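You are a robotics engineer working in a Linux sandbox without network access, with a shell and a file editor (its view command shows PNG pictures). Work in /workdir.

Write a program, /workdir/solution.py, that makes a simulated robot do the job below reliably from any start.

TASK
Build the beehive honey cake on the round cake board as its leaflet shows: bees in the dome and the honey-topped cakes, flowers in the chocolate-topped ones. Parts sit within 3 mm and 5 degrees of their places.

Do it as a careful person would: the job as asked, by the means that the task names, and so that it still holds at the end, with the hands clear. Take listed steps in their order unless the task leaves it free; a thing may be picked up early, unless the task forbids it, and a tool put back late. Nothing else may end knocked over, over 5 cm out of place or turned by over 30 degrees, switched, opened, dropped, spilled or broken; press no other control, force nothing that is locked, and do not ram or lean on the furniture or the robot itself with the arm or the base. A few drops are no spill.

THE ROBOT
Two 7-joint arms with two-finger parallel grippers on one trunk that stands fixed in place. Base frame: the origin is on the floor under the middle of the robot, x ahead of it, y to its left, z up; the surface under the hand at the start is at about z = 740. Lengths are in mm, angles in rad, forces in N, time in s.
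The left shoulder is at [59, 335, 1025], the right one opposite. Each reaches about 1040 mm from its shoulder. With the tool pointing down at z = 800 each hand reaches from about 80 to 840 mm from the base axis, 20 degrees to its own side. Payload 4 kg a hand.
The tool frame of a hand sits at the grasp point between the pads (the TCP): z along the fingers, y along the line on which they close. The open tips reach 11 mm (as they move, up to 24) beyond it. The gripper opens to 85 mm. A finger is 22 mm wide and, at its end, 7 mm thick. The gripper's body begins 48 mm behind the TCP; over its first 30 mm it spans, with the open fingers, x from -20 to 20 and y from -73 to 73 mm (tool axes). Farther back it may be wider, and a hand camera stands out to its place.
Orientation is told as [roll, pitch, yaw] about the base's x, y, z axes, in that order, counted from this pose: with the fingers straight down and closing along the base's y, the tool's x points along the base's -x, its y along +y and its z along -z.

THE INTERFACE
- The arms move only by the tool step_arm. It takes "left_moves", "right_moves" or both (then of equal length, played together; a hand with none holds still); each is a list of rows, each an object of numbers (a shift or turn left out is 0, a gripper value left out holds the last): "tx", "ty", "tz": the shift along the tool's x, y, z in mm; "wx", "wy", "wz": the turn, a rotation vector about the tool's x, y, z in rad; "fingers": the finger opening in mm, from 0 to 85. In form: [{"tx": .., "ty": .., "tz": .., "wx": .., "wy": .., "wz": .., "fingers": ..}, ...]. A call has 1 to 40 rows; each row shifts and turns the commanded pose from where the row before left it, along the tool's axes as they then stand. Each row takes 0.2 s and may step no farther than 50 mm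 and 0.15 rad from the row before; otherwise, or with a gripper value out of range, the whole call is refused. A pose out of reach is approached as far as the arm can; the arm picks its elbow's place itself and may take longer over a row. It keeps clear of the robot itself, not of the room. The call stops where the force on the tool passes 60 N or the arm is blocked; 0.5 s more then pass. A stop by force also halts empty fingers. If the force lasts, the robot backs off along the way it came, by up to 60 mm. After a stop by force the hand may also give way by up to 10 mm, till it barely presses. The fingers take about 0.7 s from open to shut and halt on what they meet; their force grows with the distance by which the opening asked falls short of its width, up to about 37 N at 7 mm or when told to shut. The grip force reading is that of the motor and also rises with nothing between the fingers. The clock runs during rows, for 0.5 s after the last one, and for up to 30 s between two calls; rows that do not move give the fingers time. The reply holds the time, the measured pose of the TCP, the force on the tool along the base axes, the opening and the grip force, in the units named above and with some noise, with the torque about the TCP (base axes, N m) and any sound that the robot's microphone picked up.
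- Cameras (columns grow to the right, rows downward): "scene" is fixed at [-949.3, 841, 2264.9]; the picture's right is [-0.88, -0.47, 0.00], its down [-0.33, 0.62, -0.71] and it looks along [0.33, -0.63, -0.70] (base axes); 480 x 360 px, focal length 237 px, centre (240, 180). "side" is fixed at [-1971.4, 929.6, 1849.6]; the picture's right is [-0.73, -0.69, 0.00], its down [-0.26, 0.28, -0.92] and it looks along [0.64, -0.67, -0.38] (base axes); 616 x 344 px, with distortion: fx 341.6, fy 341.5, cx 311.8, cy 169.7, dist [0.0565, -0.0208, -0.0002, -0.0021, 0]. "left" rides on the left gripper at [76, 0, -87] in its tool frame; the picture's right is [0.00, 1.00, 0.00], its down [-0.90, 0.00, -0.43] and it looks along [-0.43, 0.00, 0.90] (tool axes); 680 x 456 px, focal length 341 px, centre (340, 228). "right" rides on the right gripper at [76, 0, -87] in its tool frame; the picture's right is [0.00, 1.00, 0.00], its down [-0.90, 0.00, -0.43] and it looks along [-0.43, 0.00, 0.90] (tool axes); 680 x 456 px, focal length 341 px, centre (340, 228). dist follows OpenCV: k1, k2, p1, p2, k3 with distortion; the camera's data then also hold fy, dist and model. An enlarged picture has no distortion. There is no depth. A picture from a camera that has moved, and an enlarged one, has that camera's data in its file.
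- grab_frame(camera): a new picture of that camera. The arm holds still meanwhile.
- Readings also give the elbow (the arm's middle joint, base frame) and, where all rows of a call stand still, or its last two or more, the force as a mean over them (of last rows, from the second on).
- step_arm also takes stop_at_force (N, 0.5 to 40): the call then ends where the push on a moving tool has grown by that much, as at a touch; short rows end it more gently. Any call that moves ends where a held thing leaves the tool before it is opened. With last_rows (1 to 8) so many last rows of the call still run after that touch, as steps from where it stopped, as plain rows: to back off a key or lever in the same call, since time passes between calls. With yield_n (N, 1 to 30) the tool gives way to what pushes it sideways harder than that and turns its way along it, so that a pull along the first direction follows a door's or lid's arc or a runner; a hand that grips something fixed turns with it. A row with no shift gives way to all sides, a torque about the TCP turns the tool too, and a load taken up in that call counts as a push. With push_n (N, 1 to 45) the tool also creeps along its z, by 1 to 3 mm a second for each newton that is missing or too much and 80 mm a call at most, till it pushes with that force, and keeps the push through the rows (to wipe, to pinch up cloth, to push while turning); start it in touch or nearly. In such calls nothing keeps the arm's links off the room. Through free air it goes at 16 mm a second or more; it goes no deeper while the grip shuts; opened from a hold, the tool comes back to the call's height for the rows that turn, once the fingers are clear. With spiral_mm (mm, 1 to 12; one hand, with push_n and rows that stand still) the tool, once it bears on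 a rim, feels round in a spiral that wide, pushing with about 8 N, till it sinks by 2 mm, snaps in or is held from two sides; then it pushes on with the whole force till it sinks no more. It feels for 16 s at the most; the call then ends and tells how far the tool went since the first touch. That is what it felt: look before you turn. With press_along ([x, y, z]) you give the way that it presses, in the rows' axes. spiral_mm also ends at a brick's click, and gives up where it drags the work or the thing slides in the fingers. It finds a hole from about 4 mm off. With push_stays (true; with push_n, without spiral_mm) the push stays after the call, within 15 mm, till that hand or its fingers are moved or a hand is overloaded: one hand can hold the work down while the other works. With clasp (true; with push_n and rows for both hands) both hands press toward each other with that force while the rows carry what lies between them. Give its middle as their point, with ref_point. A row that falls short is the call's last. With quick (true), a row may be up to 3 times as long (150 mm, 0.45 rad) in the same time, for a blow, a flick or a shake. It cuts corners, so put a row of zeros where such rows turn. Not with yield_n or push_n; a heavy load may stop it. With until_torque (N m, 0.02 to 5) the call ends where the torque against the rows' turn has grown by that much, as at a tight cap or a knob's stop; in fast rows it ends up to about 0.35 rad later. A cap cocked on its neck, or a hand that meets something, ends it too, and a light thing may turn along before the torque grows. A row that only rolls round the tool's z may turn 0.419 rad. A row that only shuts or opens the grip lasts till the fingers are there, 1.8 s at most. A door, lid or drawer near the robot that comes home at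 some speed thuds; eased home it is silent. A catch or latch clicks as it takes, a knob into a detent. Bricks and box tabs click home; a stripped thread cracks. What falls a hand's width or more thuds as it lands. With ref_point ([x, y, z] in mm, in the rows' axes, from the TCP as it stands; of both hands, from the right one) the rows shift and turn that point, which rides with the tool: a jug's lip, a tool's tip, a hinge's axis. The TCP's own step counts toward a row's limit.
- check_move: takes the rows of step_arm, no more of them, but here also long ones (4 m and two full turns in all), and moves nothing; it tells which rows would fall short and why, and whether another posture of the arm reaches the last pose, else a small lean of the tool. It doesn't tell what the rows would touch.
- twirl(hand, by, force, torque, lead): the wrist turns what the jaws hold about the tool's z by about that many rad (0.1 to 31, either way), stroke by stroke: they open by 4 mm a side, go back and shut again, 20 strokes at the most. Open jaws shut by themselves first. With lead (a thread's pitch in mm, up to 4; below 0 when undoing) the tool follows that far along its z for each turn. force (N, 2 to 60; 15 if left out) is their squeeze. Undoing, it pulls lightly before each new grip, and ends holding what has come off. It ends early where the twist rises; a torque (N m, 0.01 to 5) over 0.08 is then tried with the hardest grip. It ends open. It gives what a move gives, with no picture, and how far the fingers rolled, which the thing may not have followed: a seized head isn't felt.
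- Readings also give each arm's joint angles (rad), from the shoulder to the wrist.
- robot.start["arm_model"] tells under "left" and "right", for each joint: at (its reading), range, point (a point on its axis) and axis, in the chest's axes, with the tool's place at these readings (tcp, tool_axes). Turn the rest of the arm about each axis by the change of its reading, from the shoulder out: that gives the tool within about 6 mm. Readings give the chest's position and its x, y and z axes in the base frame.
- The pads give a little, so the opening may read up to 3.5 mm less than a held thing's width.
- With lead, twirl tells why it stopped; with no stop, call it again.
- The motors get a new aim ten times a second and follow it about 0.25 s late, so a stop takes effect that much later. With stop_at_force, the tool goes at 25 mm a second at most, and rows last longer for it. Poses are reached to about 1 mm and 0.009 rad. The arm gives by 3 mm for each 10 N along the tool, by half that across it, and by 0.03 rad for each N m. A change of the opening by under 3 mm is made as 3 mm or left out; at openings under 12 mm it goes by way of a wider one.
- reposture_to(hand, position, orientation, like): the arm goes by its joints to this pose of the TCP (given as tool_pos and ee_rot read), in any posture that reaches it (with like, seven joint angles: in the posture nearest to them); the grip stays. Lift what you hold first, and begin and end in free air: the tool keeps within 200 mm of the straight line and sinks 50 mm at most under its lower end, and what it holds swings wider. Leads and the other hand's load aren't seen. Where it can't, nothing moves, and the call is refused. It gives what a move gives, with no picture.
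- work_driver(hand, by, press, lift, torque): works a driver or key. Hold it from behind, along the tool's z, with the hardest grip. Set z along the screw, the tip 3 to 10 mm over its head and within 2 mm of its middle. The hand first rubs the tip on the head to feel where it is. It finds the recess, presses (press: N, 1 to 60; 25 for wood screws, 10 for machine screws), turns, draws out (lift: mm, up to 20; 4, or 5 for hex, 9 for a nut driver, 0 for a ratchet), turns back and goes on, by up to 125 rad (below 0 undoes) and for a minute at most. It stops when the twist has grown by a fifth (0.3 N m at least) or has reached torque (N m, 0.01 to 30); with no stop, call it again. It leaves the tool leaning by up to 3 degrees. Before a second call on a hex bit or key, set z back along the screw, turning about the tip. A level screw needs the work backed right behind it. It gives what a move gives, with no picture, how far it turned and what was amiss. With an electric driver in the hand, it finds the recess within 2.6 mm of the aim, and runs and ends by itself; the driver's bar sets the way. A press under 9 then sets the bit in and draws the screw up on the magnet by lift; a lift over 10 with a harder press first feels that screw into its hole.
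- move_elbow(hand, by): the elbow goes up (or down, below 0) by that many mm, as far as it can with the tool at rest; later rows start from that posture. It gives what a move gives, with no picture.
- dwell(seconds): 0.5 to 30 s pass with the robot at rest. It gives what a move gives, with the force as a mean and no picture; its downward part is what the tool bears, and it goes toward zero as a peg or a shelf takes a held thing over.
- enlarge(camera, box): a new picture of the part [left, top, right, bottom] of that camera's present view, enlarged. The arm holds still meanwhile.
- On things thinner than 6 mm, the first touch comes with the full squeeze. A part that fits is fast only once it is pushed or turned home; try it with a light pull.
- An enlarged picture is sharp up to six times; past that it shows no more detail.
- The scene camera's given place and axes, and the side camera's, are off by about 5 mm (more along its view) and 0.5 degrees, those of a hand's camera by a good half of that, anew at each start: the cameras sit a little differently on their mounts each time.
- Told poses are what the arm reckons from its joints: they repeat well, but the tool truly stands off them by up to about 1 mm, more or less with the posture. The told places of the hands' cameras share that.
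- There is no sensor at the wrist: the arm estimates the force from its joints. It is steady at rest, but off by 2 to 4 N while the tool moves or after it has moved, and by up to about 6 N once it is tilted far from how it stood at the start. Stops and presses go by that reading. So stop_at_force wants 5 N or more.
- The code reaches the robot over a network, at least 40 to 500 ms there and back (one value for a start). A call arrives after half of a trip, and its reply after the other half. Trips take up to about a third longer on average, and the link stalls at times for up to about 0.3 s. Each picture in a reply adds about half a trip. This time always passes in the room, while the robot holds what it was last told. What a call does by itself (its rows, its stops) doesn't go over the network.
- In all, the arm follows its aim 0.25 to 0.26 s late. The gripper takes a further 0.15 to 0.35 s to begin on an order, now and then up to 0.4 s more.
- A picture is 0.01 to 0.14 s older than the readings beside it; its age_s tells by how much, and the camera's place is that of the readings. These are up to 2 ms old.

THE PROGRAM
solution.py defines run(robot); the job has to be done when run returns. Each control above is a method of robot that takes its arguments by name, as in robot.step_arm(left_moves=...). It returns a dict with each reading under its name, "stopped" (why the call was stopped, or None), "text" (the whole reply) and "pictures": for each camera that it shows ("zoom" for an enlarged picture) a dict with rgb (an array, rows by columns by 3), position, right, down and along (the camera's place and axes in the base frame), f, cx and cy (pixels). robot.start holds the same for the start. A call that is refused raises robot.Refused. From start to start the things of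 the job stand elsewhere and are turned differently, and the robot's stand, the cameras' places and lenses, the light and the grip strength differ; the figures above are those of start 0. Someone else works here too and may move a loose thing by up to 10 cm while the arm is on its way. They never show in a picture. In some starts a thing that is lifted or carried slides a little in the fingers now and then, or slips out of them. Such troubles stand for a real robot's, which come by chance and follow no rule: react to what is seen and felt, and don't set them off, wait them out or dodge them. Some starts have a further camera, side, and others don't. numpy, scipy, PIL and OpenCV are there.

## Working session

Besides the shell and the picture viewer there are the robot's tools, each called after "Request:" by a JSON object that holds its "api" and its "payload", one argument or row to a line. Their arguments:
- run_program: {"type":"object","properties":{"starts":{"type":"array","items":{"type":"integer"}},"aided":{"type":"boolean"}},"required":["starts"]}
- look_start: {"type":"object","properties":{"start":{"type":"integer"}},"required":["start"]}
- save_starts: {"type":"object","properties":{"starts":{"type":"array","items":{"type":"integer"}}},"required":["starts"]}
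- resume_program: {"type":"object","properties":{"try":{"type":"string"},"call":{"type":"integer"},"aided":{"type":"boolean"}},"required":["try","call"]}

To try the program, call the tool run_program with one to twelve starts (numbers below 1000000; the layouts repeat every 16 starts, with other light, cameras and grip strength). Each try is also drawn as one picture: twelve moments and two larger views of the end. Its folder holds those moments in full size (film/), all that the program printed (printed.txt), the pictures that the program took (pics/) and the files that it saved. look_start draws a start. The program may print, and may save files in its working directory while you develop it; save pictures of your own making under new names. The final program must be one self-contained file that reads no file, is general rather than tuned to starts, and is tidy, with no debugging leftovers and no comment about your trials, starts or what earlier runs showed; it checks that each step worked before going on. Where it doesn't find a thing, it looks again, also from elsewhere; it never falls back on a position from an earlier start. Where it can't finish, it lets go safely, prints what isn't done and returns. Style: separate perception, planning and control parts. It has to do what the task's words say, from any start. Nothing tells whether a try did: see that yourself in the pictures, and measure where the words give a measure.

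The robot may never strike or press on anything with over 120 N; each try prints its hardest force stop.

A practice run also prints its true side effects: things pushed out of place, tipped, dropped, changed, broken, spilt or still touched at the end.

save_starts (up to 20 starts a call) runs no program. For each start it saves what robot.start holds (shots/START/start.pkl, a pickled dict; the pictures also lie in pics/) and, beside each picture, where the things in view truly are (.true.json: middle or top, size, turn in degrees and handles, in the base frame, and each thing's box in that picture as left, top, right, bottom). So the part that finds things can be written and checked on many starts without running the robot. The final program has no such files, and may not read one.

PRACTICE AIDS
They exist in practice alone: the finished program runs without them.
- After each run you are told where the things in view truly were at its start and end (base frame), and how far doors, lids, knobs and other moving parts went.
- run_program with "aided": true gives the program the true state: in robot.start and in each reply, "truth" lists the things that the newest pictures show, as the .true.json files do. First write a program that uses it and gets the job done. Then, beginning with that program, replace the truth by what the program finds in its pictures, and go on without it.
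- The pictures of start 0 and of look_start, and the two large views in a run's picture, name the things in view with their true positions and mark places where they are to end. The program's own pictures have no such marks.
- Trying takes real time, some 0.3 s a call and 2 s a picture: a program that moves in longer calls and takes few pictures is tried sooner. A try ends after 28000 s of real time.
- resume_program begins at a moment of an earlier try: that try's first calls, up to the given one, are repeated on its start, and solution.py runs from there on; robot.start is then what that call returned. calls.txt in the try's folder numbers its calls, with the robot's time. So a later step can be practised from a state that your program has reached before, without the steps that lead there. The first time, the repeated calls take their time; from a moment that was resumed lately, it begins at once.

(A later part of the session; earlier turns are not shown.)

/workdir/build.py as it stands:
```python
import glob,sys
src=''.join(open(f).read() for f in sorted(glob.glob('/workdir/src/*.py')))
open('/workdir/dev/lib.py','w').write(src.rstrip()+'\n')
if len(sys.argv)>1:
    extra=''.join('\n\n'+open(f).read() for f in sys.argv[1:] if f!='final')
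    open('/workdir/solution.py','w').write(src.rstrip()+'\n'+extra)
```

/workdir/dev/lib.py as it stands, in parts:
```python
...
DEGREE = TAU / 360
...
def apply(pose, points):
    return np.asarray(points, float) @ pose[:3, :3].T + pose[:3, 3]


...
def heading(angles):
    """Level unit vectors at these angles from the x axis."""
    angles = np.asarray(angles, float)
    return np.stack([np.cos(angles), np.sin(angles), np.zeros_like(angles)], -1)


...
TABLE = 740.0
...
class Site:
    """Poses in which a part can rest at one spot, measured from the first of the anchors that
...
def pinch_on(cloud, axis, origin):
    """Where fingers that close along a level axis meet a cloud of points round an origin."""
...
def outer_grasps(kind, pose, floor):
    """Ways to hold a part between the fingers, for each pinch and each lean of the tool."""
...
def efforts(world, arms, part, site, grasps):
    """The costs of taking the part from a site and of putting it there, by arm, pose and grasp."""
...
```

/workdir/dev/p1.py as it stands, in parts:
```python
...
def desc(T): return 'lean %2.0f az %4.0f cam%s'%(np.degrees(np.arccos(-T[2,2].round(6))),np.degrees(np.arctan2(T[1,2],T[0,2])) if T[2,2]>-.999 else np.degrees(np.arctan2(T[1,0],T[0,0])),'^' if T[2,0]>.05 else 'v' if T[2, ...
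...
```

```bash
cd /workdir; cat dev/l.sh; cat dev/ev.py; cat dev/log.py; cat dev/rec.py; dev/l.sh 032_start101 960 1100 | cut -c1-220 | tail -60
```

```text
#!/bin/bash
# dev/l.sh RUN from_time to_time [grep]
awk -v a=$2 -v b=$3 '$1>=a && $1<=b' runs/$1/log.txt | grep -E "${4:-.}" | sed -E 's/\[ +/[/g; s/ +\]/]/g; s/  +/ /g; s/true yaw/Y/; s/ seen [0-9.]+//; s/([0-9]\.[0-9])[0-9]([] ])/\1\2/g; s/\.( |\])/\1/g; s/\.0( |\]|$)/\1/g'
# python3 -m dev.ev RUN cols pics... : draw the recorded fits on the recorded pictures
from dev.v import *
def events(run): return pickle.load(open(f'runs/{run}/events.pkl','rb'))
def things_of(D):
    T=[Thing(KINDS[k],p,None,*s[:2]) for k,p,b,*s in D]
    for t,(k,p,b,*s) in zip(T,D): t.base=None if b is None else T[b]
    return T
if __name__=='__main__':
    run=sys.argv[1];R=Run(run);E=events(run);c=int(sys.argv[2]);ims=[]
    for a in sys.argv[3:]:
        a=list(map(int,a.split('-')))
        for i in range(a[0],a[-1]+1):
            v=R[i];it=[]
            for e in E:
                if e['pic']!=i or os.environ.get('RAW'): continue
                if e['ev']=='track' and e['i'] is not None: k,p=e['things'][e['i']][:2];it.append((KINDS[k].shape,e['fit'][0] if e['fit'] else p,'%.2f'%e['fit'][1] if e['fit'] else 'NONE'))
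                if e['ev']=='held': it.append(((k:=KINDS[e['kind']]).shape.pinched(inv(e['held']),1 if k.tip or k.held_inside else v.gap/2/k.radius),v.tool@(e['held'] if e['fit'] is None else e['fit']),'NONE' if e['fit'] is None else ''))
            ims.append(draw(v,it))
    montage(ims,'view/a.png',cols=c,w=min(680,1360//c))
# development instrumentation: records pictures and prints what the job believes
import sys,traceback
NAME={'round cake board':BOARD,'doorway cake layer':DOORWAY,'widest plain cake layer':LAYERS[1],'wide cake layer':LAYERS[2],'medium cake layer':LAYERS[3],'narrow cake layer':LAYERS[4],'solid cake layer':LAYERS[5],'glazed cake dome':DOME,'honey-topped comb cake':HONEY,'chocolate-topped comb cake':CHOCOLATE,'sugar bee':BEE,'sugar flower':FLOWER}
G={};EV=[];LOG=open('log.txt','w')
def say(*a): print('%4.0f c%d'%(G['r'].last['time'],G['r'].calls),*a,file=LOG,flush=True)
def mid(kind,pose):
    h=kind.shape.cloud;return apply(pose,(h.min(0)+h.max(0))/2)
def vs(kind,pose):
    T=G['r'].truth;T=T['things'] if isinstance(T,dict) else T
    c=[u for u in T or [] if NAME.get(u['name']) is kind]
    if not c: return ''
    u=min(c,key=lambda u:norm(u['centre']-mid(kind,pose)));return 'ERR %s true yaw %s tilt %s foot %s'%((mid(kind,pose)-u['centre']).round(1),u['yaw'],u['tilt'],u['foot_top_z'][0])
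def desc(T): return 'lean %.0f az %.0f cam%s'%(np.degrees(np.arccos(-T[2,2].round(6))),np.degrees(np.arctan2(T[1,2],T[0,2])) if T[2,2]>-.999 else np.degrees(np.arctan2(T[1,0],T[0,0])),'^' if T[2,0]>.05 else 'v' if T[2,0]<-.05 else '-')
def dump(things): return [(KINDS.index(t.kind),t.pose,things.index(t.base) if t.base in things else None,t.studied,t.lost) for t in things]
def after(owner,name,fn):
    old=owner[name] if isinstance(owner,dict) else getattr(owner,name)
    def new(*a,**k):
        t0=time.process_time();r=old(*a,**k);G['dt']=time.process_time()-t0;fn(r,*a,**k);return r
    if isinstance(owner,dict): owner[name]=new
    else: setattr(owner,name,new)
def _track(r,view,thing,things,earlier=()):
    EV.append(dict(ev='track',pic=view.i,things=dump(things),i=things.index(thing) if thing in things else None,earlier=[v.i for v in earlier],fit=r and tuple(r)))
    say('  p%d'%view.i,thing.kind.name[:9],'NONE' if r is None else fs(r)+' d %s '%(r.pose[:3,3]-thing.position).round(1),vs(thing.kind,thing.pose if r is None else r.pose))
def _held(r,view,kind,held,*a,**k):
    EV.append(dict(ev='held',pic=view.i,kind=KINDS.index(kind),held=held,fit=r and r.pose));q=r and 'q %.2f'%r.quality;r=r and r.pose
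    say('  p%d'%view.i,'held',q,'NONE' if r is None else 'd %s turn %s'%((r[:3,3]-held[:3,3]).round(1),np.degrees(spin_vector(r@inv(held))).round(1)),vs(kind,view.tool@(held if r is None else r)))
def _plan(st,world,arms,part,goals,grip=None,*a):
    say('PLAN',part.kind.name,part.position.round(),'%.0fs'%G['dt'],st and '%s cost %.1f w%.1f %s > %s %s'%(st.arm.side,st.cost,st.grasp.width,'HELD' if grip else desc(part.pose@st.grasp.tool),'goal' if st.site in goals else 'hold' if st.site.base else 'table',desc(st.pose@st.grasp.tool)))
    if not grip: checkpoint()
def checkpoint():
    j=G['job'];T=j.world.things
    pickle.dump(dict(things=dump(T),cells=np.array(j.world.clutter.data),parts=[T.index(p.part) if p.part in T else None for p in j.places],cams={a.side:(a.camera.mount,a.camera.cast) for a in j.hands.arms},active=j.hands.active.side),open('ck%d.pkl'%G['r'].calls,'wb'))
def _look(v,arm,*a,**k): v.i=G['r'].n-1
after(globals(),'track',_track);after(globals(),'track_held',_held);after(globals(),'plan_step',_plan);after(Arm,'look',_look)
after(globals(),'detect',lambda r,views,kinds,*a:say('detect p%d %.0fs'%(views[-1].i,G['dt']),[(t.kind.name[:9],t.position.round().tolist()) for t in r] if len(kinds)<5 else ('missing',[k.name for k in KINDS for _ in range(k.count-sum(t.kind is k for t in [*r,*a[0]]))])))
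after(globals(),'fit_pads',lambda f,*a:say('cal %.2f'%f.quality))
after(Arm,'set_gap',lambda r,a,*g:say('  gap asked %.1f is %.1f force %.1f'%(g[-1],a.gap,a.read('grip_force'))))
after(Arm,'lower_to',lambda r,a,z,*k:say('  lowered off',np.r_[a.offset(G['goal'])[:2],a.pose[2,3]-z].round(1),'F',a.read('wrist_force'),'gap %.1f grip %.1f'%(a.gap,a.read('grip_force'))))
after(Arm,'align',lambda r,a,g,p:G.update(goal=g))
after(Job,'find_doorway',lambda r,j,t:say('door yaw %.1f'%np.degrees(yaw_of(t.pose)),vs(t.kind,t.pose)))
def mis(j,p):
    if p.part not in j.world.things or not j.board: return '-'
    r=misplacement(p,j.board);return '%.1f/%.1f'%(r[0],np.degrees(r[1]))
after(Job,'is_filled',lambda r,j,p,*l:l and p.part and p.part.base and l[0] is AIMED_AT and say('CHECK',p.kind.name,mis(j,p),r))
after(Job,'inspect',lambda r,j:say('INSPECT',*[mis(j,p)+'' if j.is_filled(p) else '!'+mis(j,p) for p in j.places]))
after(Job,'fill',lambda r,j,p:say('FILL',j.places.index(p),p.kind.name,r))
after(globals(),'examine',lambda f,V,t,*a:say('STUDY p%d %.0fs'%(V[0].i,G['dt']),t.kind.name[:9],t.position.round(),'NONE' if not f else fs(f),vs(t.kind,f.pose if f else t.pose)))
after(Hands,'lay_down',lambda r,h:say('LAID DOWN'))
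after(Mishap,'__init__',lambda r,s,*a:say('MISHAP',*a))
def _job(r,j,robot):
    G['job']=j;S=globals().get('STATE')
    if S:
        S=pickle.loads(S);T=j.world.things=[Thing(KINDS[k],p,None,*s[:2]) for k,p,b,*s in S['things']];j.world.set_clutter(S['cells'][np.unique(S['cells'][:,:2],axis=0,return_index=True)[1]])
        for t,(k,p,b,*s) in zip(T,S['things']): t.base=None if b is None else T[b]
        for p,i in zip(j.places,S['parts']): p.part=None if i is None else T[i]
        for a in j.hands.arms:
            a.camera.mount,a.camera.cast=S['cams'][a.side]
            if a.side==S['active']: j.hands.active=a
        j.wake=lambda:None
after(Job,'__init__',_job)
_run=run
def run(robot):
    G['r']=Recorder(robot)
    try: _run(G['r'])
    except Exception: traceback.print_exc(file=LOG);print(traceback.format_exc()[-400:])
    finally:
        pickle.dump(EV,open('events.pkl','wb'));pickle.dump({a.side:a.camera.mount for a in G['job'].hands.arms},open('mounts.pkl','wb'));checkpoint();say('END cpu %.0f'%time.process_time())
import pickle,time
np.set_printoptions(precision=2,suppress=True,linewidth=200)
class Recorder:
    def __init__(s,robot):
        s.robot=robot;s.start=robot.start;s.Refused=robot.Refused;s.last={k:v for k,v in robot.start.items() if k not in('pictures','arm_model')};s.n=0;s.calls=0;s.truth=robot.start.get('truth')
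    def __getattr__(s,name):
        def call(**k):
            r=getattr(s.robot,name)(**k);s.calls+=1
            if r.get('pictures'):
                s.truth=r.get('truth');pic=dict(list(r['pictures'].values())[0]);pic['png']=cv2.imencode('.png',pic.pop('rgb'))[1]
                pickle.dump(dict(pic=pic,side=k['camera'],r=s.last,truth=s.truth,call=s.calls),open('p%03d.pkl'%s.n,'wb'));s.n+=1
            elif 'time' in r: s.last={k:v for k,v in r.items() if k!='pictures'}
            return r
        return call
def fs(f): return '%s yaw %.1f tilt %.1f q %.2f seen %.2f'%(f.pose[:3,3],np.degrees(yaw_of(f.pose)),np.degrees(tilt_of(f.pose)),f.quality,f.seen)
 960 c562 p190 held q 0.9 d [-2.6 0.5 4.4] turn [4.5 3.8 3] ERR [4 4.6 -2.3] Y 128 tilt 73 foot 778
 967 c564 p191 held q 0.9 d [0.1 -0 -0.1] turn [0.2 -1.4 0.4] ERR [0.4 3.6 -5.6] Y -161 tilt 6 foot 833
 967 c564 p191 chocolate [638.8 248.4 760] yaw -28.4 tilt 0 q 0.9 d [-1.6 -0 0] ERR [-0.2 0.4 0] Y 91 tilt 0 foot 760
 969 c566 p192 held q 0.8 d [0 0 -0.1] turn [0.2 -0 0.1] ERR [0.6 3.5 -5.6] Y -161 tilt 6 foot 801
 969 c566 p192 chocolate [638.9 248.3 760] yaw -28.5 tilt 0 q 0.9 d [0.2 -0.1 0] ERR [-0 0.3 0] Y 91 tilt 0 foot 760
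 972 c568 lowered off [-0 0.5 -0] F [2.1 -1.3 2.7] gap 21.9 grip 1
 974 c569 gap asked 29.6 is 29.7 force 0
 976 c571 p193 sugar flo [638.6 247.4 802] yaw 130.4 tilt 0.3 q 0.8 d [-0.3 -0.9 0] ERR [-0.8 1 0.3] Y -158 tilt 0 foot 775
 976 c571 CHECK sugar flower 0.9/3.2 True
 976 c571 FILL 18 sugar flower True
 976 c571 PLAN sugar flower [598 -260 768] 0s right cost 0.5 w22.2 lean 0 az 14 cam- > goal lean 1 az 1 cam-
 982 c573 p194 sugar flo [598.6 -260 767.7] yaw -3.8 tilt 1.6 q 0.9 d [0.4 -0.3 0] ERR [0.3 -0.4 -0] Y -4 tilt 1 foot 740
 984 c575 p195 sugar flo [598.6 -259.9 767.7] yaw -3.9 tilt 1.3 q 0.9 d [-0 0 0] ERR [0.3 -0.3 -0] Y -4 tilt 1 foot 740
 987 c577 lowered off [-0 0.1 0.2] F [0.1 -0.9 1.8] gap 29.7 grip 0.1
 989 c578 gap asked 21.8 is 22.4 force 1.4
 994 c581 p196 held q 0.9 d [-1.4 0.7 0.1] turn [1.5 2.9 -0] ERR [0.5 -0.4 0.2] Y -17 tilt 3 foot 824
 994 c581 p196 chocolate [563.2 109.5 760] yaw 91 tilt 0 q 0.9 d [-0.3 -0.2 0] ERR [0.3 0.6 0] Y -29 tilt 0 foot 760
 996 c583 p197 held q 0.9 d [-0.1 0 0.1] turn [0.1 -0 -0.2] ERR [1 0.4 0] Y -17 tilt 1 foot 796
 996 c583 p197 chocolate [563.2 109.6 760] yaw 91.1 tilt 0 q 0.9 d [-0 0.1 0] ERR [0.3 0.7 0] Y -29 tilt 0 foot 760
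 998 c584 lowered off [0.1 -0 0.3] F [1.4 1.3 1.8] gap 22.4 grip 1.3
1000 c585 gap asked 30.2 is 30 force 0.1
1002 c587 p198 sugar flo [563.1 109.8 802] yaw -16.9 tilt 0.3 q 0.9 d [-0.1 0.1 0] ERR [-0.1 0.6 0.3] Y -17 tilt 0 foot 775
1002 c587 CHECK sugar flower 0.2/0.3 True
1002 c587 FILL 19 sugar flower True
1004 c589 p199 board [640.5 156.6 766] yaw -88.6 tilt 0 q 0.5 d [-1.3 -0.4 0] ERR [-0.5 -0.4 0] Y -89 tilt 0 foot 740
1004 c590 p200 doorway l [640.2 156.7 760] yaw -89.9 tilt 0 q 1 d [0.5 0.2 0] ERR [-0.8 -0.3 0] Y -89 tilt 0 foot 760
1004 c590 p200 widest pl [640.3 156.6 776] yaw -13.6 tilt 0 q 1 d [-0.6 -0.3 0] ERR [0.3 -0.4 0] Y -92 tilt 0 foot 776
1004 c590 p200 wide laye [640.8 156.8 792] yaw -13.6 tilt 0 q 1 d [0.5 0.2 0] ERR [-0.1 -0.2 0] Y -106 tilt 0 foot 792
1004 c590 p200 medium la [640.2 156.3 808] yaw -43.6 tilt 0 q 1 d [-0.2 -0.2 0] ERR [0.3 0.3 0] Y -113 tilt 0 foot 808
1004 c590 p200 narrow la [641.2 156.4 824] yaw 61.4 tilt 0 q 1 d [0 -0.1 0] ERR [0.2 0.4 0] Y -99 tilt 0 foot 824
1004 c590 p200 solid lay [640.6 156.6 840] yaw 61.4 tilt 0 q 1 d [-0.1 -0.1 0] ERR [-0.4 0.7 0] Y 69 tilt 0 foot 840
1004 c590 p200 dome [640.6 156.8 856] yaw 91.4 tilt 0 q 1 d [0.5 0.4 0] ERR [-0.4 -0.2 -0.1] Y -28 tilt 0 foot 856
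1004 c591 p201 sugar bee [640.8 156.7 884] yaw -87.7 tilt 1.2 q 0.9 d [0.3 0.2 0] ERR [-0 -0.2 0.4] Y -88 tilt 1 foot 860
1015 c595 p202 board [641 156.5 766] yaw -88.7 tilt 0 q 0.6 d [0.5 -0.1 0] ERR [0 -0.5 0] Y -89 tilt 0 foot 740
1015 c596 p203 honey-top [719.5 204 760] yaw 90.9 tilt 0 q 1 d [1.3 0.6 0] ERR [0.5 0 0] Y -89 tilt 0 foot 760
1015 c596 p203 sugar bee [719.5 203.6 798] yaw -88.1 tilt 0.7 q 0.9 d [-0.5 -0.7 0] ERR [78.7 46.6 -85.6] Y -88 tilt 1 foot 860
1020 c598 p204 board [641.3 157.1 766] yaw -88.4 tilt 0 q 0.6 d [0.4 0.6 0] ERR [0.4 0.2 0] Y -89 tilt 0 foot 740
1020 c599 p205 honey-top [643.1 66.7 760] yaw -28.9 tilt 0 q 1 d [0.3 0.3 0] ERR [0.1 0.8 0] Y 31 tilt 0 foot 760
1020 c599 p205 sugar bee [643.1 66.3 798] yaw -88 tilt 0.6 q 0.9 d [-0.2 -0.5 0] ERR [2.2 -90.7 -85.6] Y -88 tilt 1 foot 860
1024 c601 p206 board [640.9 157.2 766] yaw -88.9 tilt 0 q 0.7 d [-0.4 0.1 0] ERR [-0.1 0.3 0] Y -89 tilt 0 foot 740
1024 c602 p207 honey-top [561.5 201.6 760] yaw -28.6 tilt 0 q 1 d [0.3 -0.3 0] ERR [-0.5 0.7 0] Y 91 tilt 0 foot 760
1024 c602 p207 sugar bee [561.5 201.5 798] yaw -89 tilt 1.5 q 0.9 d [-0.2 0.1 0] ERR [-79.6 44.7 -85.6] Y -88 tilt 1 foot 860
1026 c604 p208 board [641.3 157.1 766] yaw -88.6 tilt 0 q 0.6 d [0.4 -0.1 0] ERR [0.3 0.2 0] Y -89 tilt 0 foot 740
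1026 c605 p209 chocolate [720.9 113.3 760] yaw 91.3 tilt 0 q 0.9 d [1.1 -0.3 0] ERR [0.9 0.4 0] Y 91 tilt 0 foot 760
1026 c605 p209 sugar flo [721.1 113.3 802] yaw -160.6 tilt 0 q 0.9 d [-0.3 -0.2 0] ERR [156.5 4.1 0.3] Y -17 tilt 0 foot 775
1030 c607 p210 board [641.5 157.1 766] yaw -88.7 tilt 0 q 0.7 d [0.2 -0 0] ERR [0.5 0.2 0] Y -89 tilt 0 foot 740
1030 c608 p211 chocolate [639.3 247.2 760] yaw -28.9 tilt 0 q 1 d [0.6 -1.3 0] ERR [0.3 0.2 0] Y 91 tilt 0 foot 760
1030 c608 p211 sugar flo [639.2 247.6 802] yaw 130.4 tilt 0.2 q 0.8 d [0.3 1.3 0] ERR [74.8 139.2 0.3] Y -17 tilt 0 foot 775
1033 c610 p212 board [641.1 157.3 766] yaw -88.9 tilt 0 q 0.8 d [-0.4 0.2 0] ERR [0.2 0.4 0] Y -89 tilt 0 foot 740
1033 c611 p213 chocolate [563.4 110.1 760] yaw 90.9 tilt 0 q 0.9 d [0.9 -0.1 0] ERR [0.5 1.1 0] Y -29 tilt 0 foot 760
1033 c611 p213 sugar flo [563.9 110 802] yaw -17 tilt 0.2 q 0.9 d [0.6 -0.2 0] ERR [0.6 0.8 0.3] Y -17 tilt 0 foot 775
1033 c611 INSPECT 0.3/1.3 0.2/0 0.4/0 0.4/0 0.7/0 0.1/0 0.2/0 0.8/0.4 0.9/0.4 0.5/0.3 0.4/0.1 1.0/0.1 0.3/0.2 0.2/1.5 0.4/0.9 0.4/0.7 0.1/1.5 0.2/0 0.5/3.2 0.5/0.2
1040 c613 END cpu 79
```

```bash
cd /workdir; sed -n '583,620p' runs/032_start101/calls.txt | cut -c1-260
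```

```text
583 995.6 s enlarge
584 998.4 s step_arm
585 999.5 s step_arm
586 1001.5 s step_arm
587 1001.6 s enlarge
588 1003.9 s step_arm
589 1004.0 s grab_frame
590 1004.2 s enlarge
591 1004.4 s enlarge
592 1009.9 s step_arm
593 1011.4 s reposture_to
594 1015.2 s step_arm
595 1015.2 s grab_frame
596 1015.5 s enlarge
597 1019.9 s step_arm
598 1019.9 s grab_frame
599 1020.2 s enlarge
600 1023.5 s step_arm
601 1023.6 s grab_frame
602 1023.8 s enlarge
603 1026.4 s step_arm
604 1026.5 s grab_frame
605 1026.7 s enlarge
606 1029.6 s step_arm
607 1029.7 s grab_frame
608 1029.9 s enlarge
609 1033.2 s step_arm
610 1033.2 s grab_frame
611 1033.4 s enlarge
612 1037.9 s step_arm
613 1040.3 s reposture_to
```

```bash
cd /workdir; export OMP_NUM_THREADS=1; python3 build.py >/dev/null; RAW=1 python3 -m dev.ev 032_start101 3 199 202 204 206 208 210 212 213; cat > dev/t12.py <<'E'
from dev.ev import *
R=Run('032_start101')
for i in range(199,214):
    d=pickle.load(open(f'runs/032_start101/p{i:03d}.pkl','rb'));v=R[i]
    T=d['truth'];T=T['things'] if isinstance(T,dict) else T
    print(i,d['side'],v.tool[:3,3].round(),v.tool[:3,2].round(2),v.tool[:3,0].round(2),v.gap,[ (u['centre'],u['tilt']) for u in T if 'dome' in u['name']])
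E
python3 -m dev.t12
```

```text
199 right [611. 120. 967.] [ 0.22  0.19 -0.96] [0.67 0.68 0.29] 30.0 [([641.0, 157.0, 867.0], 0)]
200 right [611. 120. 967.] [ 0.22  0.19 -0.96] [0.67 0.68 0.29] 30.0 [([641.0, 157.0, 867.0], 0)]
201 right [611. 120. 967.] [ 0.22  0.19 -0.96] [0.67 0.68 0.29] 30.0 [([641.0, 157.0, 867.0], 0)]
202 left [690. 250. 880.] [ 0.29 -0.06 -0.96] [ 0.67 -0.7   0.25] 21.6 [([641.0, 157.0, 867.0], 0)]
203 left [690. 250. 880.] [ 0.29 -0.06 -0.96] [ 0.67 -0.7   0.25] 21.6 [([641.0, 157.0, 867.0], 0)]
204 left [595.  24. 883.] [ 0.27 -0.13 -0.95] [0.9  0.39 0.2 ] 21.6 [([641.0, 157.0, 867.0], 0)]
205 left [595.  24. 883.] [ 0.27 -0.13 -0.95] [0.9  0.39 0.2 ] 21.6 [([641.0, 157.0, 867.0], 0)]
206 left [545. 129. 892.] [-0.19  0.05 -0.98] [0.01 1.   0.05] 21.6 [([641.0, 157.0, 867.0], 0)]
207 left [545. 129. 892.] [-0.19  0.05 -0.98] [0.01 1.   0.05] 21.6 [([641.0, 157.0, 867.0], 0)]
208 left [691.  50. 886.] [ 0.28 -0.1  -0.95] [0.69 0.71 0.13] 21.6 [([641.0, 157.0, 867.0], 0)]
209 left [691.  50. 886.] [ 0.28 -0.1  -0.95] [0.69 0.71 0.13] 21.6 [([641.0, 157.0, 867.0], 0)]
210 left [635. 173. 890.] [ 0.29 -0.05 -0.96] [0.38 0.92 0.07] 21.6 [([581.0, 244.0, 777.0], 180)]
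211 left [635. 173. 890.] [ 0.29 -0.05 -0.96] [0.38 0.92 0.07] 21.6 [([581.0, 244.0, 777.0], 180)]
212 left [547.  41. 887.] [-0.18  0.08 -0.98] [0.01 1.   0.08] 21.6 [([581.0, 244.0, 777.0], 180)]
213 left [547.  41. 887.] [-0.18  0.08 -0.98] [0.01 1.   0.08] 21.6 [([581.0, 244.0, 777.0], 180)]
```

View /workdir/view/a.png

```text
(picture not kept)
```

```bash
cd /workdir; dev/l.sh 032_start102 0 2000 'PLAN sugar|FILL 1[3-9]|MISHAP|END' | cut -c1-200 | head -50
```

```text
 248 c165 MISHAP stopped in row 3 (right hand): the held thing left the tool
 495 c323 PLAN sugar bee [449 -44 747] 1s left cost 7.6 w22.8 lean 42 az 17 camv > hold lean 53 az 54 cam^
 521 c339 PLAN sugar bee [638 57 798] 0s left cost 0.2 w22.9 lean 0 az -119 cam- > goal lean 0 az 1 cam-
 551 c356 FILL 13 sugar bee True
 551 c356 PLAN sugar bee [661 -378 747] 3s right cost 10.7 w22.9 lean 0 az -50 cam- > table lean 0 az -73 cam-
 583 c374 PLAN sugar bee [642 -61 748] 4s right cost 7.2 w22.5 lean 35 az 108 camv > hold lean 55 az 101 cam^
 612 c393 PLAN sugar bee [637 57 798] 0s left cost 0.5 w22.9 lean 0 az -90 cam- > goal lean 1 az 1 cam-
 647 c412 FILL 14 sugar bee True
 647 c412 PLAN sugar bee [907 -108 747] 0s None
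 652 c413 PLAN sugar bee [907 -108 747] 0s None
 652 c413 PLAN sugar bee [492 -208 747] 3s right cost 9 w22.8 lean 35 az -118 camv > hold lean 56 az -6 cam^
 681 c431 PLAN sugar bee [557 191 798] 0s left cost 1.1 w13.6 lean 0 az 90 cam- > goal lean 1 az -89 cam-
 717 c451 FILL 15 sugar bee True
 717 c451 PLAN sugar bee [907 -108 747] 0s None
 724 c453 PLAN sugar bee [907 -108 747] 0s None
 724 c453 PLAN sugar bee [907 -108 747] 0s None
 724 c453 FILL 16 sugar bee False
 724 c453 PLAN sugar bee [907 -108 747] 0s None
 724 c453 PLAN sugar bee [907 -108 747] 0s None
 724 c453 FILL 16 sugar bee False
 724 c453 PLAN sugar bee [907 -108 747] 0s None
 724 c453 PLAN sugar bee [907 -108 747] 0s None
 724 c453 FILL 16 sugar bee False
 724 c453 PLAN sugar bee [907 -108 747] 0s None
 724 c453 PLAN sugar bee [907 -108 747] 0s None
 724 c453 FILL 16 sugar bee False
 724 c453 PLAN sugar bee [907 -108 747] 0s None
 724 c453 PLAN sugar bee [907 -108 747] 0s None
 724 c453 FILL 16 sugar bee False
 724 c453 PLAN sugar bee [907 -108 747] 0s None
 724 c453 PLAN sugar bee [907 -108 747] 0s None
 724 c453 FILL 16 sugar bee False
 724 c453 PLAN sugar bee [907 -108 747] 0s None
 724 c453 PLAN sugar bee [907 -108 747] 0s None
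 724 c453 FILL 16 sugar bee False
 724 c453 END cpu 55
```

```bash
cd /workdir; export OMP_NUM_THREADS=1; python3 -m dev.p4 032_start102 412 907 -108; ls -d runs/*_start{6,22,38,102} 2>/dev/null; for r in $(ls -d runs/*_start{6,22,38} 2>/dev/null); do ls $r/ck*.pkl >/dev/null 2>&1 && { echo $r; python3 -m dev.p2 $(basename $r) 907 -108 2>&1 | tail -9 | head -5; }; done; python3 -m dev.p2 032_start102 907 -108
```

```text
sugar bee [[  -0.99    0.09    0.07  906.55]
 [   0.08    0.08    0.99 -107.75]
 [   0.08    0.99   -0.09  747.  ]
 [   0.      0.      0.      1.  ]] 739.1842054110349
pinch [0. 0. 0.] [-1.    0.07  0.  ] w 22.8 spread 1.0 cost 0.4
pinch [ 0.01 -0.02 -0.01] [-0.97 -0.24  0.  ] w 21.9 spread 3.3 cost 1.3
pinch [-1.37  4.24  2.36] [-0.85 -0.53  0.  ] w 22.3 spread 1.7 cost 1.8
pinch [-0.2   2.88  2.14] [-0.64 -0.77  0.  ] w 21.5 spread 2.7 cost 1.8
pinch [1.05 2.25 2.35] [-0.37 -0.93  0.  ] w 19.8 spread 3.5 cost 2.0
pinch [2.88 1.86 2.43] [-0.07 -1.    0.  ] w 17.9 spread 3.4 cost 2.2
pinch [3.02 1.84 2.28] [ 0.24 -0.97  0.  ] w 17.0 spread 2.6 cost 1.9
pinch [0.89 0.53 0.39] [ 0.53 -0.85  0.  ] w 17.5 spread 3.7 cost 1.7
pinch [-0.36 -0.36  0.13] [ 0.77 -0.64  0.  ] w 20.2 spread 4.1 cost 1.8
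pinch [ 0.02  0.02 -0.01] [ 0.93 -0.37  0.  ] w 22.0 spread 3.1 cost 1.2
168 0
[460.   -40.   747.82] 0
[640.   -60.   747.82] 0
[420.   120.   747.82] 0
runs/009_start6
runs/016_start6
runs/022_start22
runs/029_start38
runs/031_start38
runs/032_start102
runs/016_start6
sugar bee [[  -0.99    0.13    0.06  905.32]
 [   0.06    0.03    1.   -107.73]
 [   0.13    0.99   -0.04  747.  ]
 [   0.      0.      0.      1.  ]]
[('sugar flower', array([ 861., -196.,  768.])), ('sugar bee', array([ 905., -108.,  747.]))]
runs/022_start22
sugar bee [[  -0.99    0.11    0.08  904.82]
 [   0.09    0.06    0.99 -107.06]
 [   0.1     0.99   -0.07  747.  ]
 [   0.      0.      0.      1.  ]]
[('sugar flower', array([ 860., -195.,  768.])), ('sugar bee', array([ 905., -107.,  747.]))]
runs/029_start38
sugar bee [[  -0.99    0.1     0.06  905.5 ]
 [   0.07    0.04    1.   -107.63]
 [   0.1     0.99   -0.04  747.  ]
 [   0.      0.      0.      1.  ]]
[('sugar flower', array([ 860., -195.,  768.])), ('sugar bee', array([ 905., -108.,  747.]))]
runs/031_start38
sugar bee [[  -0.99    0.1     0.06  905.5 ]
 [   0.07    0.04    1.   -107.63]
 [   0.1     0.99   -0.04  747.  ]
 [   0.      0.      0.      1.  ]]
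[('sugar flower', array([ 860., -195.,  768.])), ('sugar bee', array([ 905., -108.,  747.]))]
sugar bee [[  -0.99    0.09    0.07  906.55]
 [   0.08    0.08    0.99 -107.75]
 [   0.08    0.99   -0.09  747.  ]
 [   0.      0.      0.      1.  ]]
[('sugar flower', array([ 861., -196.,  768.])), ('sugar bee', array([ 907., -108.,  747.]))]
```

View /workdir/view/a.png

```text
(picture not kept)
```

```bash
cd /workdir; export OMP_NUM_THREADS=1; cat dev/p1.py | head -30; cat dev/p7.py; cat > dev/t13.py <<'E'
from dev.p4 import *
kind,pose=part.kind,part.pose
head = apply(pose, np.vstack([piece.vertices for piece in kind.shape.pieces[:-1]]))
import dev.lib as Lb
for a in range(0,180,6):
    P=pinch_on(head,heading(a*DEGREE),pose[:3,3])
    Lb.pinches=lambda k,p:[P._replace(spread=min(P.spread,4))]
    old=Lb.spares_stick;Lb.spares_stick=lambda k,g:True
    G=list(Lb.outer_grasps(kind,pose,TABLE));Lb.spares_stick=old
    o=efforts(W,arms,part,Site([pose],None),G)[0][:,0].min(0)
    ok=[(round(float(c),1),desc(pose@g.tool),bool(old(kind,g))) for c,g in zip(o,G) if c<np.inf]
    print(a,'w %.1f spread %.1f'%P[2:4],sorted(ok)[:3])
E
python3 -m dev.t13 032_start102 412 907 -108; for r in 030_start35 031_start38; do dev/l.sh $r 0 3000 'PLAN sugar|gap asked|MISHAP' | head -12; done
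```

```text
# offline dry run of the planner on recorded worlds
from dev.s4 import *
from dev.k1 import links
class FA:
    def __init__(s,side,l): s.side=side;s.linkage=l;s.home()
    def home(s): s.joints=s.linkage.home;s.aim=s.linkage.forward(s.joints)[0];s.at_home=True
def desc(T): return 'lean %2.0f az %4.0f cam%s'%(np.degrees(np.arccos(-T[2,2].round(6))),np.degrees(np.arctan2(T[1,2],T[0,2])) if T[2,2]>-.999 else np.degrees(np.arctan2(T[1,0],T[0,0])),'^' if T[2,0]>.05 else 'v' if T[2,0]<-.05 else '-')
def dry(run,verbose=0):
    W=world_of(run);d,L=links(0);arms=[FA(h,L[h]) for h in L];board=W.all_of(BOARD)[0];P=leaflet();n=0;T0=time.time();out=[]
    for pl in P:
        free=[t for t in W.all_of(pl.kind) if not any(p.part is t for p in P)]
        if not free: continue
        part=pl.part=free[0];txt=[];c0=None;p0=part.position.round()[:2]
        for k in range(5):
            t0=time.time();g=goal_site(pl,board);st=plan_step(W,arms,part,[g])
            if not st: txt.append('NO PLAN');c0=99;break
            a=st.arm;n+=1;c0=st.cost if c0 is None else c0
            for o in arms:
                if o is not a: o.home()
            A,B=part.pose@st.grasp.tool,letting_go(st.site,st.pose,st.grasp)
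            txt.append('%s %.1f w%.0f %s rm%.0f > %s %s drop %.0f (%.0fs)'%(a.side[0],st.cost,st.grasp.width,desc(A),W.room(placed(A,hand_balls(st.grasp.width+8)),[part,part.base]),'goal' if st.site is g else 'hold' if st.site.base else 'table',desc(B),B[2,3]-(st.pose@st.grasp.tool)[2,3],time.time()-t0))
            for T,bl in((A,hand_balls(st.grasp.width+8)),(B,laden_balls(part.kind,st.grasp))):
                r=route(W,a.linkage,a.joints,a.aim,shifted(T,HOVER*Z),bl,[part]);a.joints=r[1];a.aim=r[0][-1];a.at_home=False
            part.pose=st.pose;part.base=st.site.base
            if st.site is g: break
        if c0>(8 if pl.kind is BEE else 2.5) or verbose: out.append('  %s %s '%(pl.kind.name[:9],p0)+' | '.join(txt))
    print(run,'transfers',n,'cpu %.0f'%(time.time()-T0));print('\n'.join(out))
if __name__=='__main__':
    for r in sys.argv[1:]: dry(r,os.environ.get('V'))
from dev.p4 import *
P=leaflet()
for pl,i in zip(P,S['parts']): pl.part=None if i is None else W.things[i]
pl=[pl for pl in P if pl.kind is part.kind and not (pl.part and pl.part.in_hole)][0]
t0=time.time();st=plan_step(W,arms,part,[goal_site(pl,W.all_of(BOARD)[0])]);T=part.pose@st.grasp.tool
print(time.time()-t0,st.cost,st.grasp.width,st.grasp.cost,desc(T),W.room(placed(T,pad_balls(st.grasp.loose)),[part]),'part in tool',inv(st.grasp.tool).round(2))
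0 w 22.8 spread 1.3 []
6 w 22.4 spread 1.8 []
12 w 22.0 spread 2.9 []
18 w 21.8 spread 1.7 []
24 w 22.2 spread 1.8 []
30 w 22.3 spread 1.6 []
36 w 22.2 spread 1.8 []
42 w 21.9 spread 2.2 []
48 w 21.6 spread 2.4 []
54 w 21.2 spread 3.3 []
60 w 20.7 spread 3.6 []
66 w 20.0 spread 3.7 []
72 w 19.3 spread 3.7 []
78 w 18.7 spread 3.6 []
84 w 18.1 spread 3.5 []
90 w 17.6 spread 3.4 []
96 w 17.2 spread 3.0 []
102 w 17.0 spread 2.6 []
108 w 17.0 spread 2.9 []
114 w 17.1 spread 2.6 []
120 w 17.2 spread 2.8 [(2.5, 'lean 42 az   30 cam^', False), (2.7, 'lean 55 az   30 cam^', False), (4.1, 'lean 42 az   30 camv', False)]
126 w 18.2 spread 4.0 [(1.4, 'lean 48 az   36 cam^', False), (1.5, 'lean 42 az   36 cam^', False), (1.6, 'lean 55 az   36 cam^', False)]
132 w 18.9 spread 4.2 [(0.9, 'lean 42 az   42 cam^', False), (1.0, 'lean 48 az   42 cam^', False), (1.1, 'lean 55 az   42 cam^', False)]
138 w 19.9 spread 3.7 [(0.7, 'lean 48 az   48 cam^', False), (0.9, 'lean 42 az   48 cam^', True), (1.9, 'lean 42 az   48 camv', True)]
144 w 20.8 spread 4.0 [(1.4, 'lean 48 az   54 cam^', True), (4.6, 'lean 48 az   54 camv', True)]
150 w 21.4 spread 3.0 []
156 w 21.9 spread 3.5 []
162 w 22.2 spread 2.4 []
168 w 22.6 spread 1.6 []
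174 w 22.8 spread 1.0 []
 773 c2 PLAN sugar bee [513 -301 747] 2s right cost 15.7 w20.2 lean 0 az 9 cam- > table lean 0 az 31 cam-
 785 c8 gap asked 20.1 is 19.5 force 0.1
 787 c9 gap asked 19.8 is 19.5 force 0.1
 789 c10 gap asked 19.5 is 19.5 force 0.1
 790 c11 gap asked 19.2 is 18.9 force 0
 792 c12 gap asked 18.9 is 19.2 force 0.1
 794 c13 gap asked 18.6 is 18.3 force 0.5
 796 c14 gap asked 18.3 is 18.3 force 0.9
 804 c18 gap asked 28.2 is 27.9 force 0.1
 804 c18 MISHAP the sugar bee isn't where it was
 888 c93 PLAN sugar bee [513 -302 747] 3s right cost 16.7 w21.6 lean 0 az 27 cam- > table lean 0 az 49 cam-
 915 c102 gap asked 21.5 is 22 force 0
 714 c2 PLAN sugar bee [555 39 746] 5s left cost 19.5 w35 lean 0 az -108 cam- > table lean 0 az 4 cam-
 727 c8 gap asked 34.9 is 35 force 0.1
 729 c9 gap asked 34.6 is 35 force 0.1
 731 c10 gap asked 34.3 is 35 force 0
 732 c11 gap asked 34 is 35 force 0.1
 734 c12 gap asked 33.7 is 35 force 2.1
 747 c19 gap asked 43 is 43.3 force 0.1
 749 c21 PLAN sugar bee [461 -40 747] 4s right cost 6.7 w22.8 lean 35 az -74 camv > hold lean 55 az 99 cam^
 770 c28 gap asked 22.7 is 22.8 force 0.6
 772 c29 gap asked 22.4 is 22.8 force 0.2
 774 c30 gap asked 22.1 is 22.8 force 2.2
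 788 c39 gap asked 30.8 is 30.8 force 0
```

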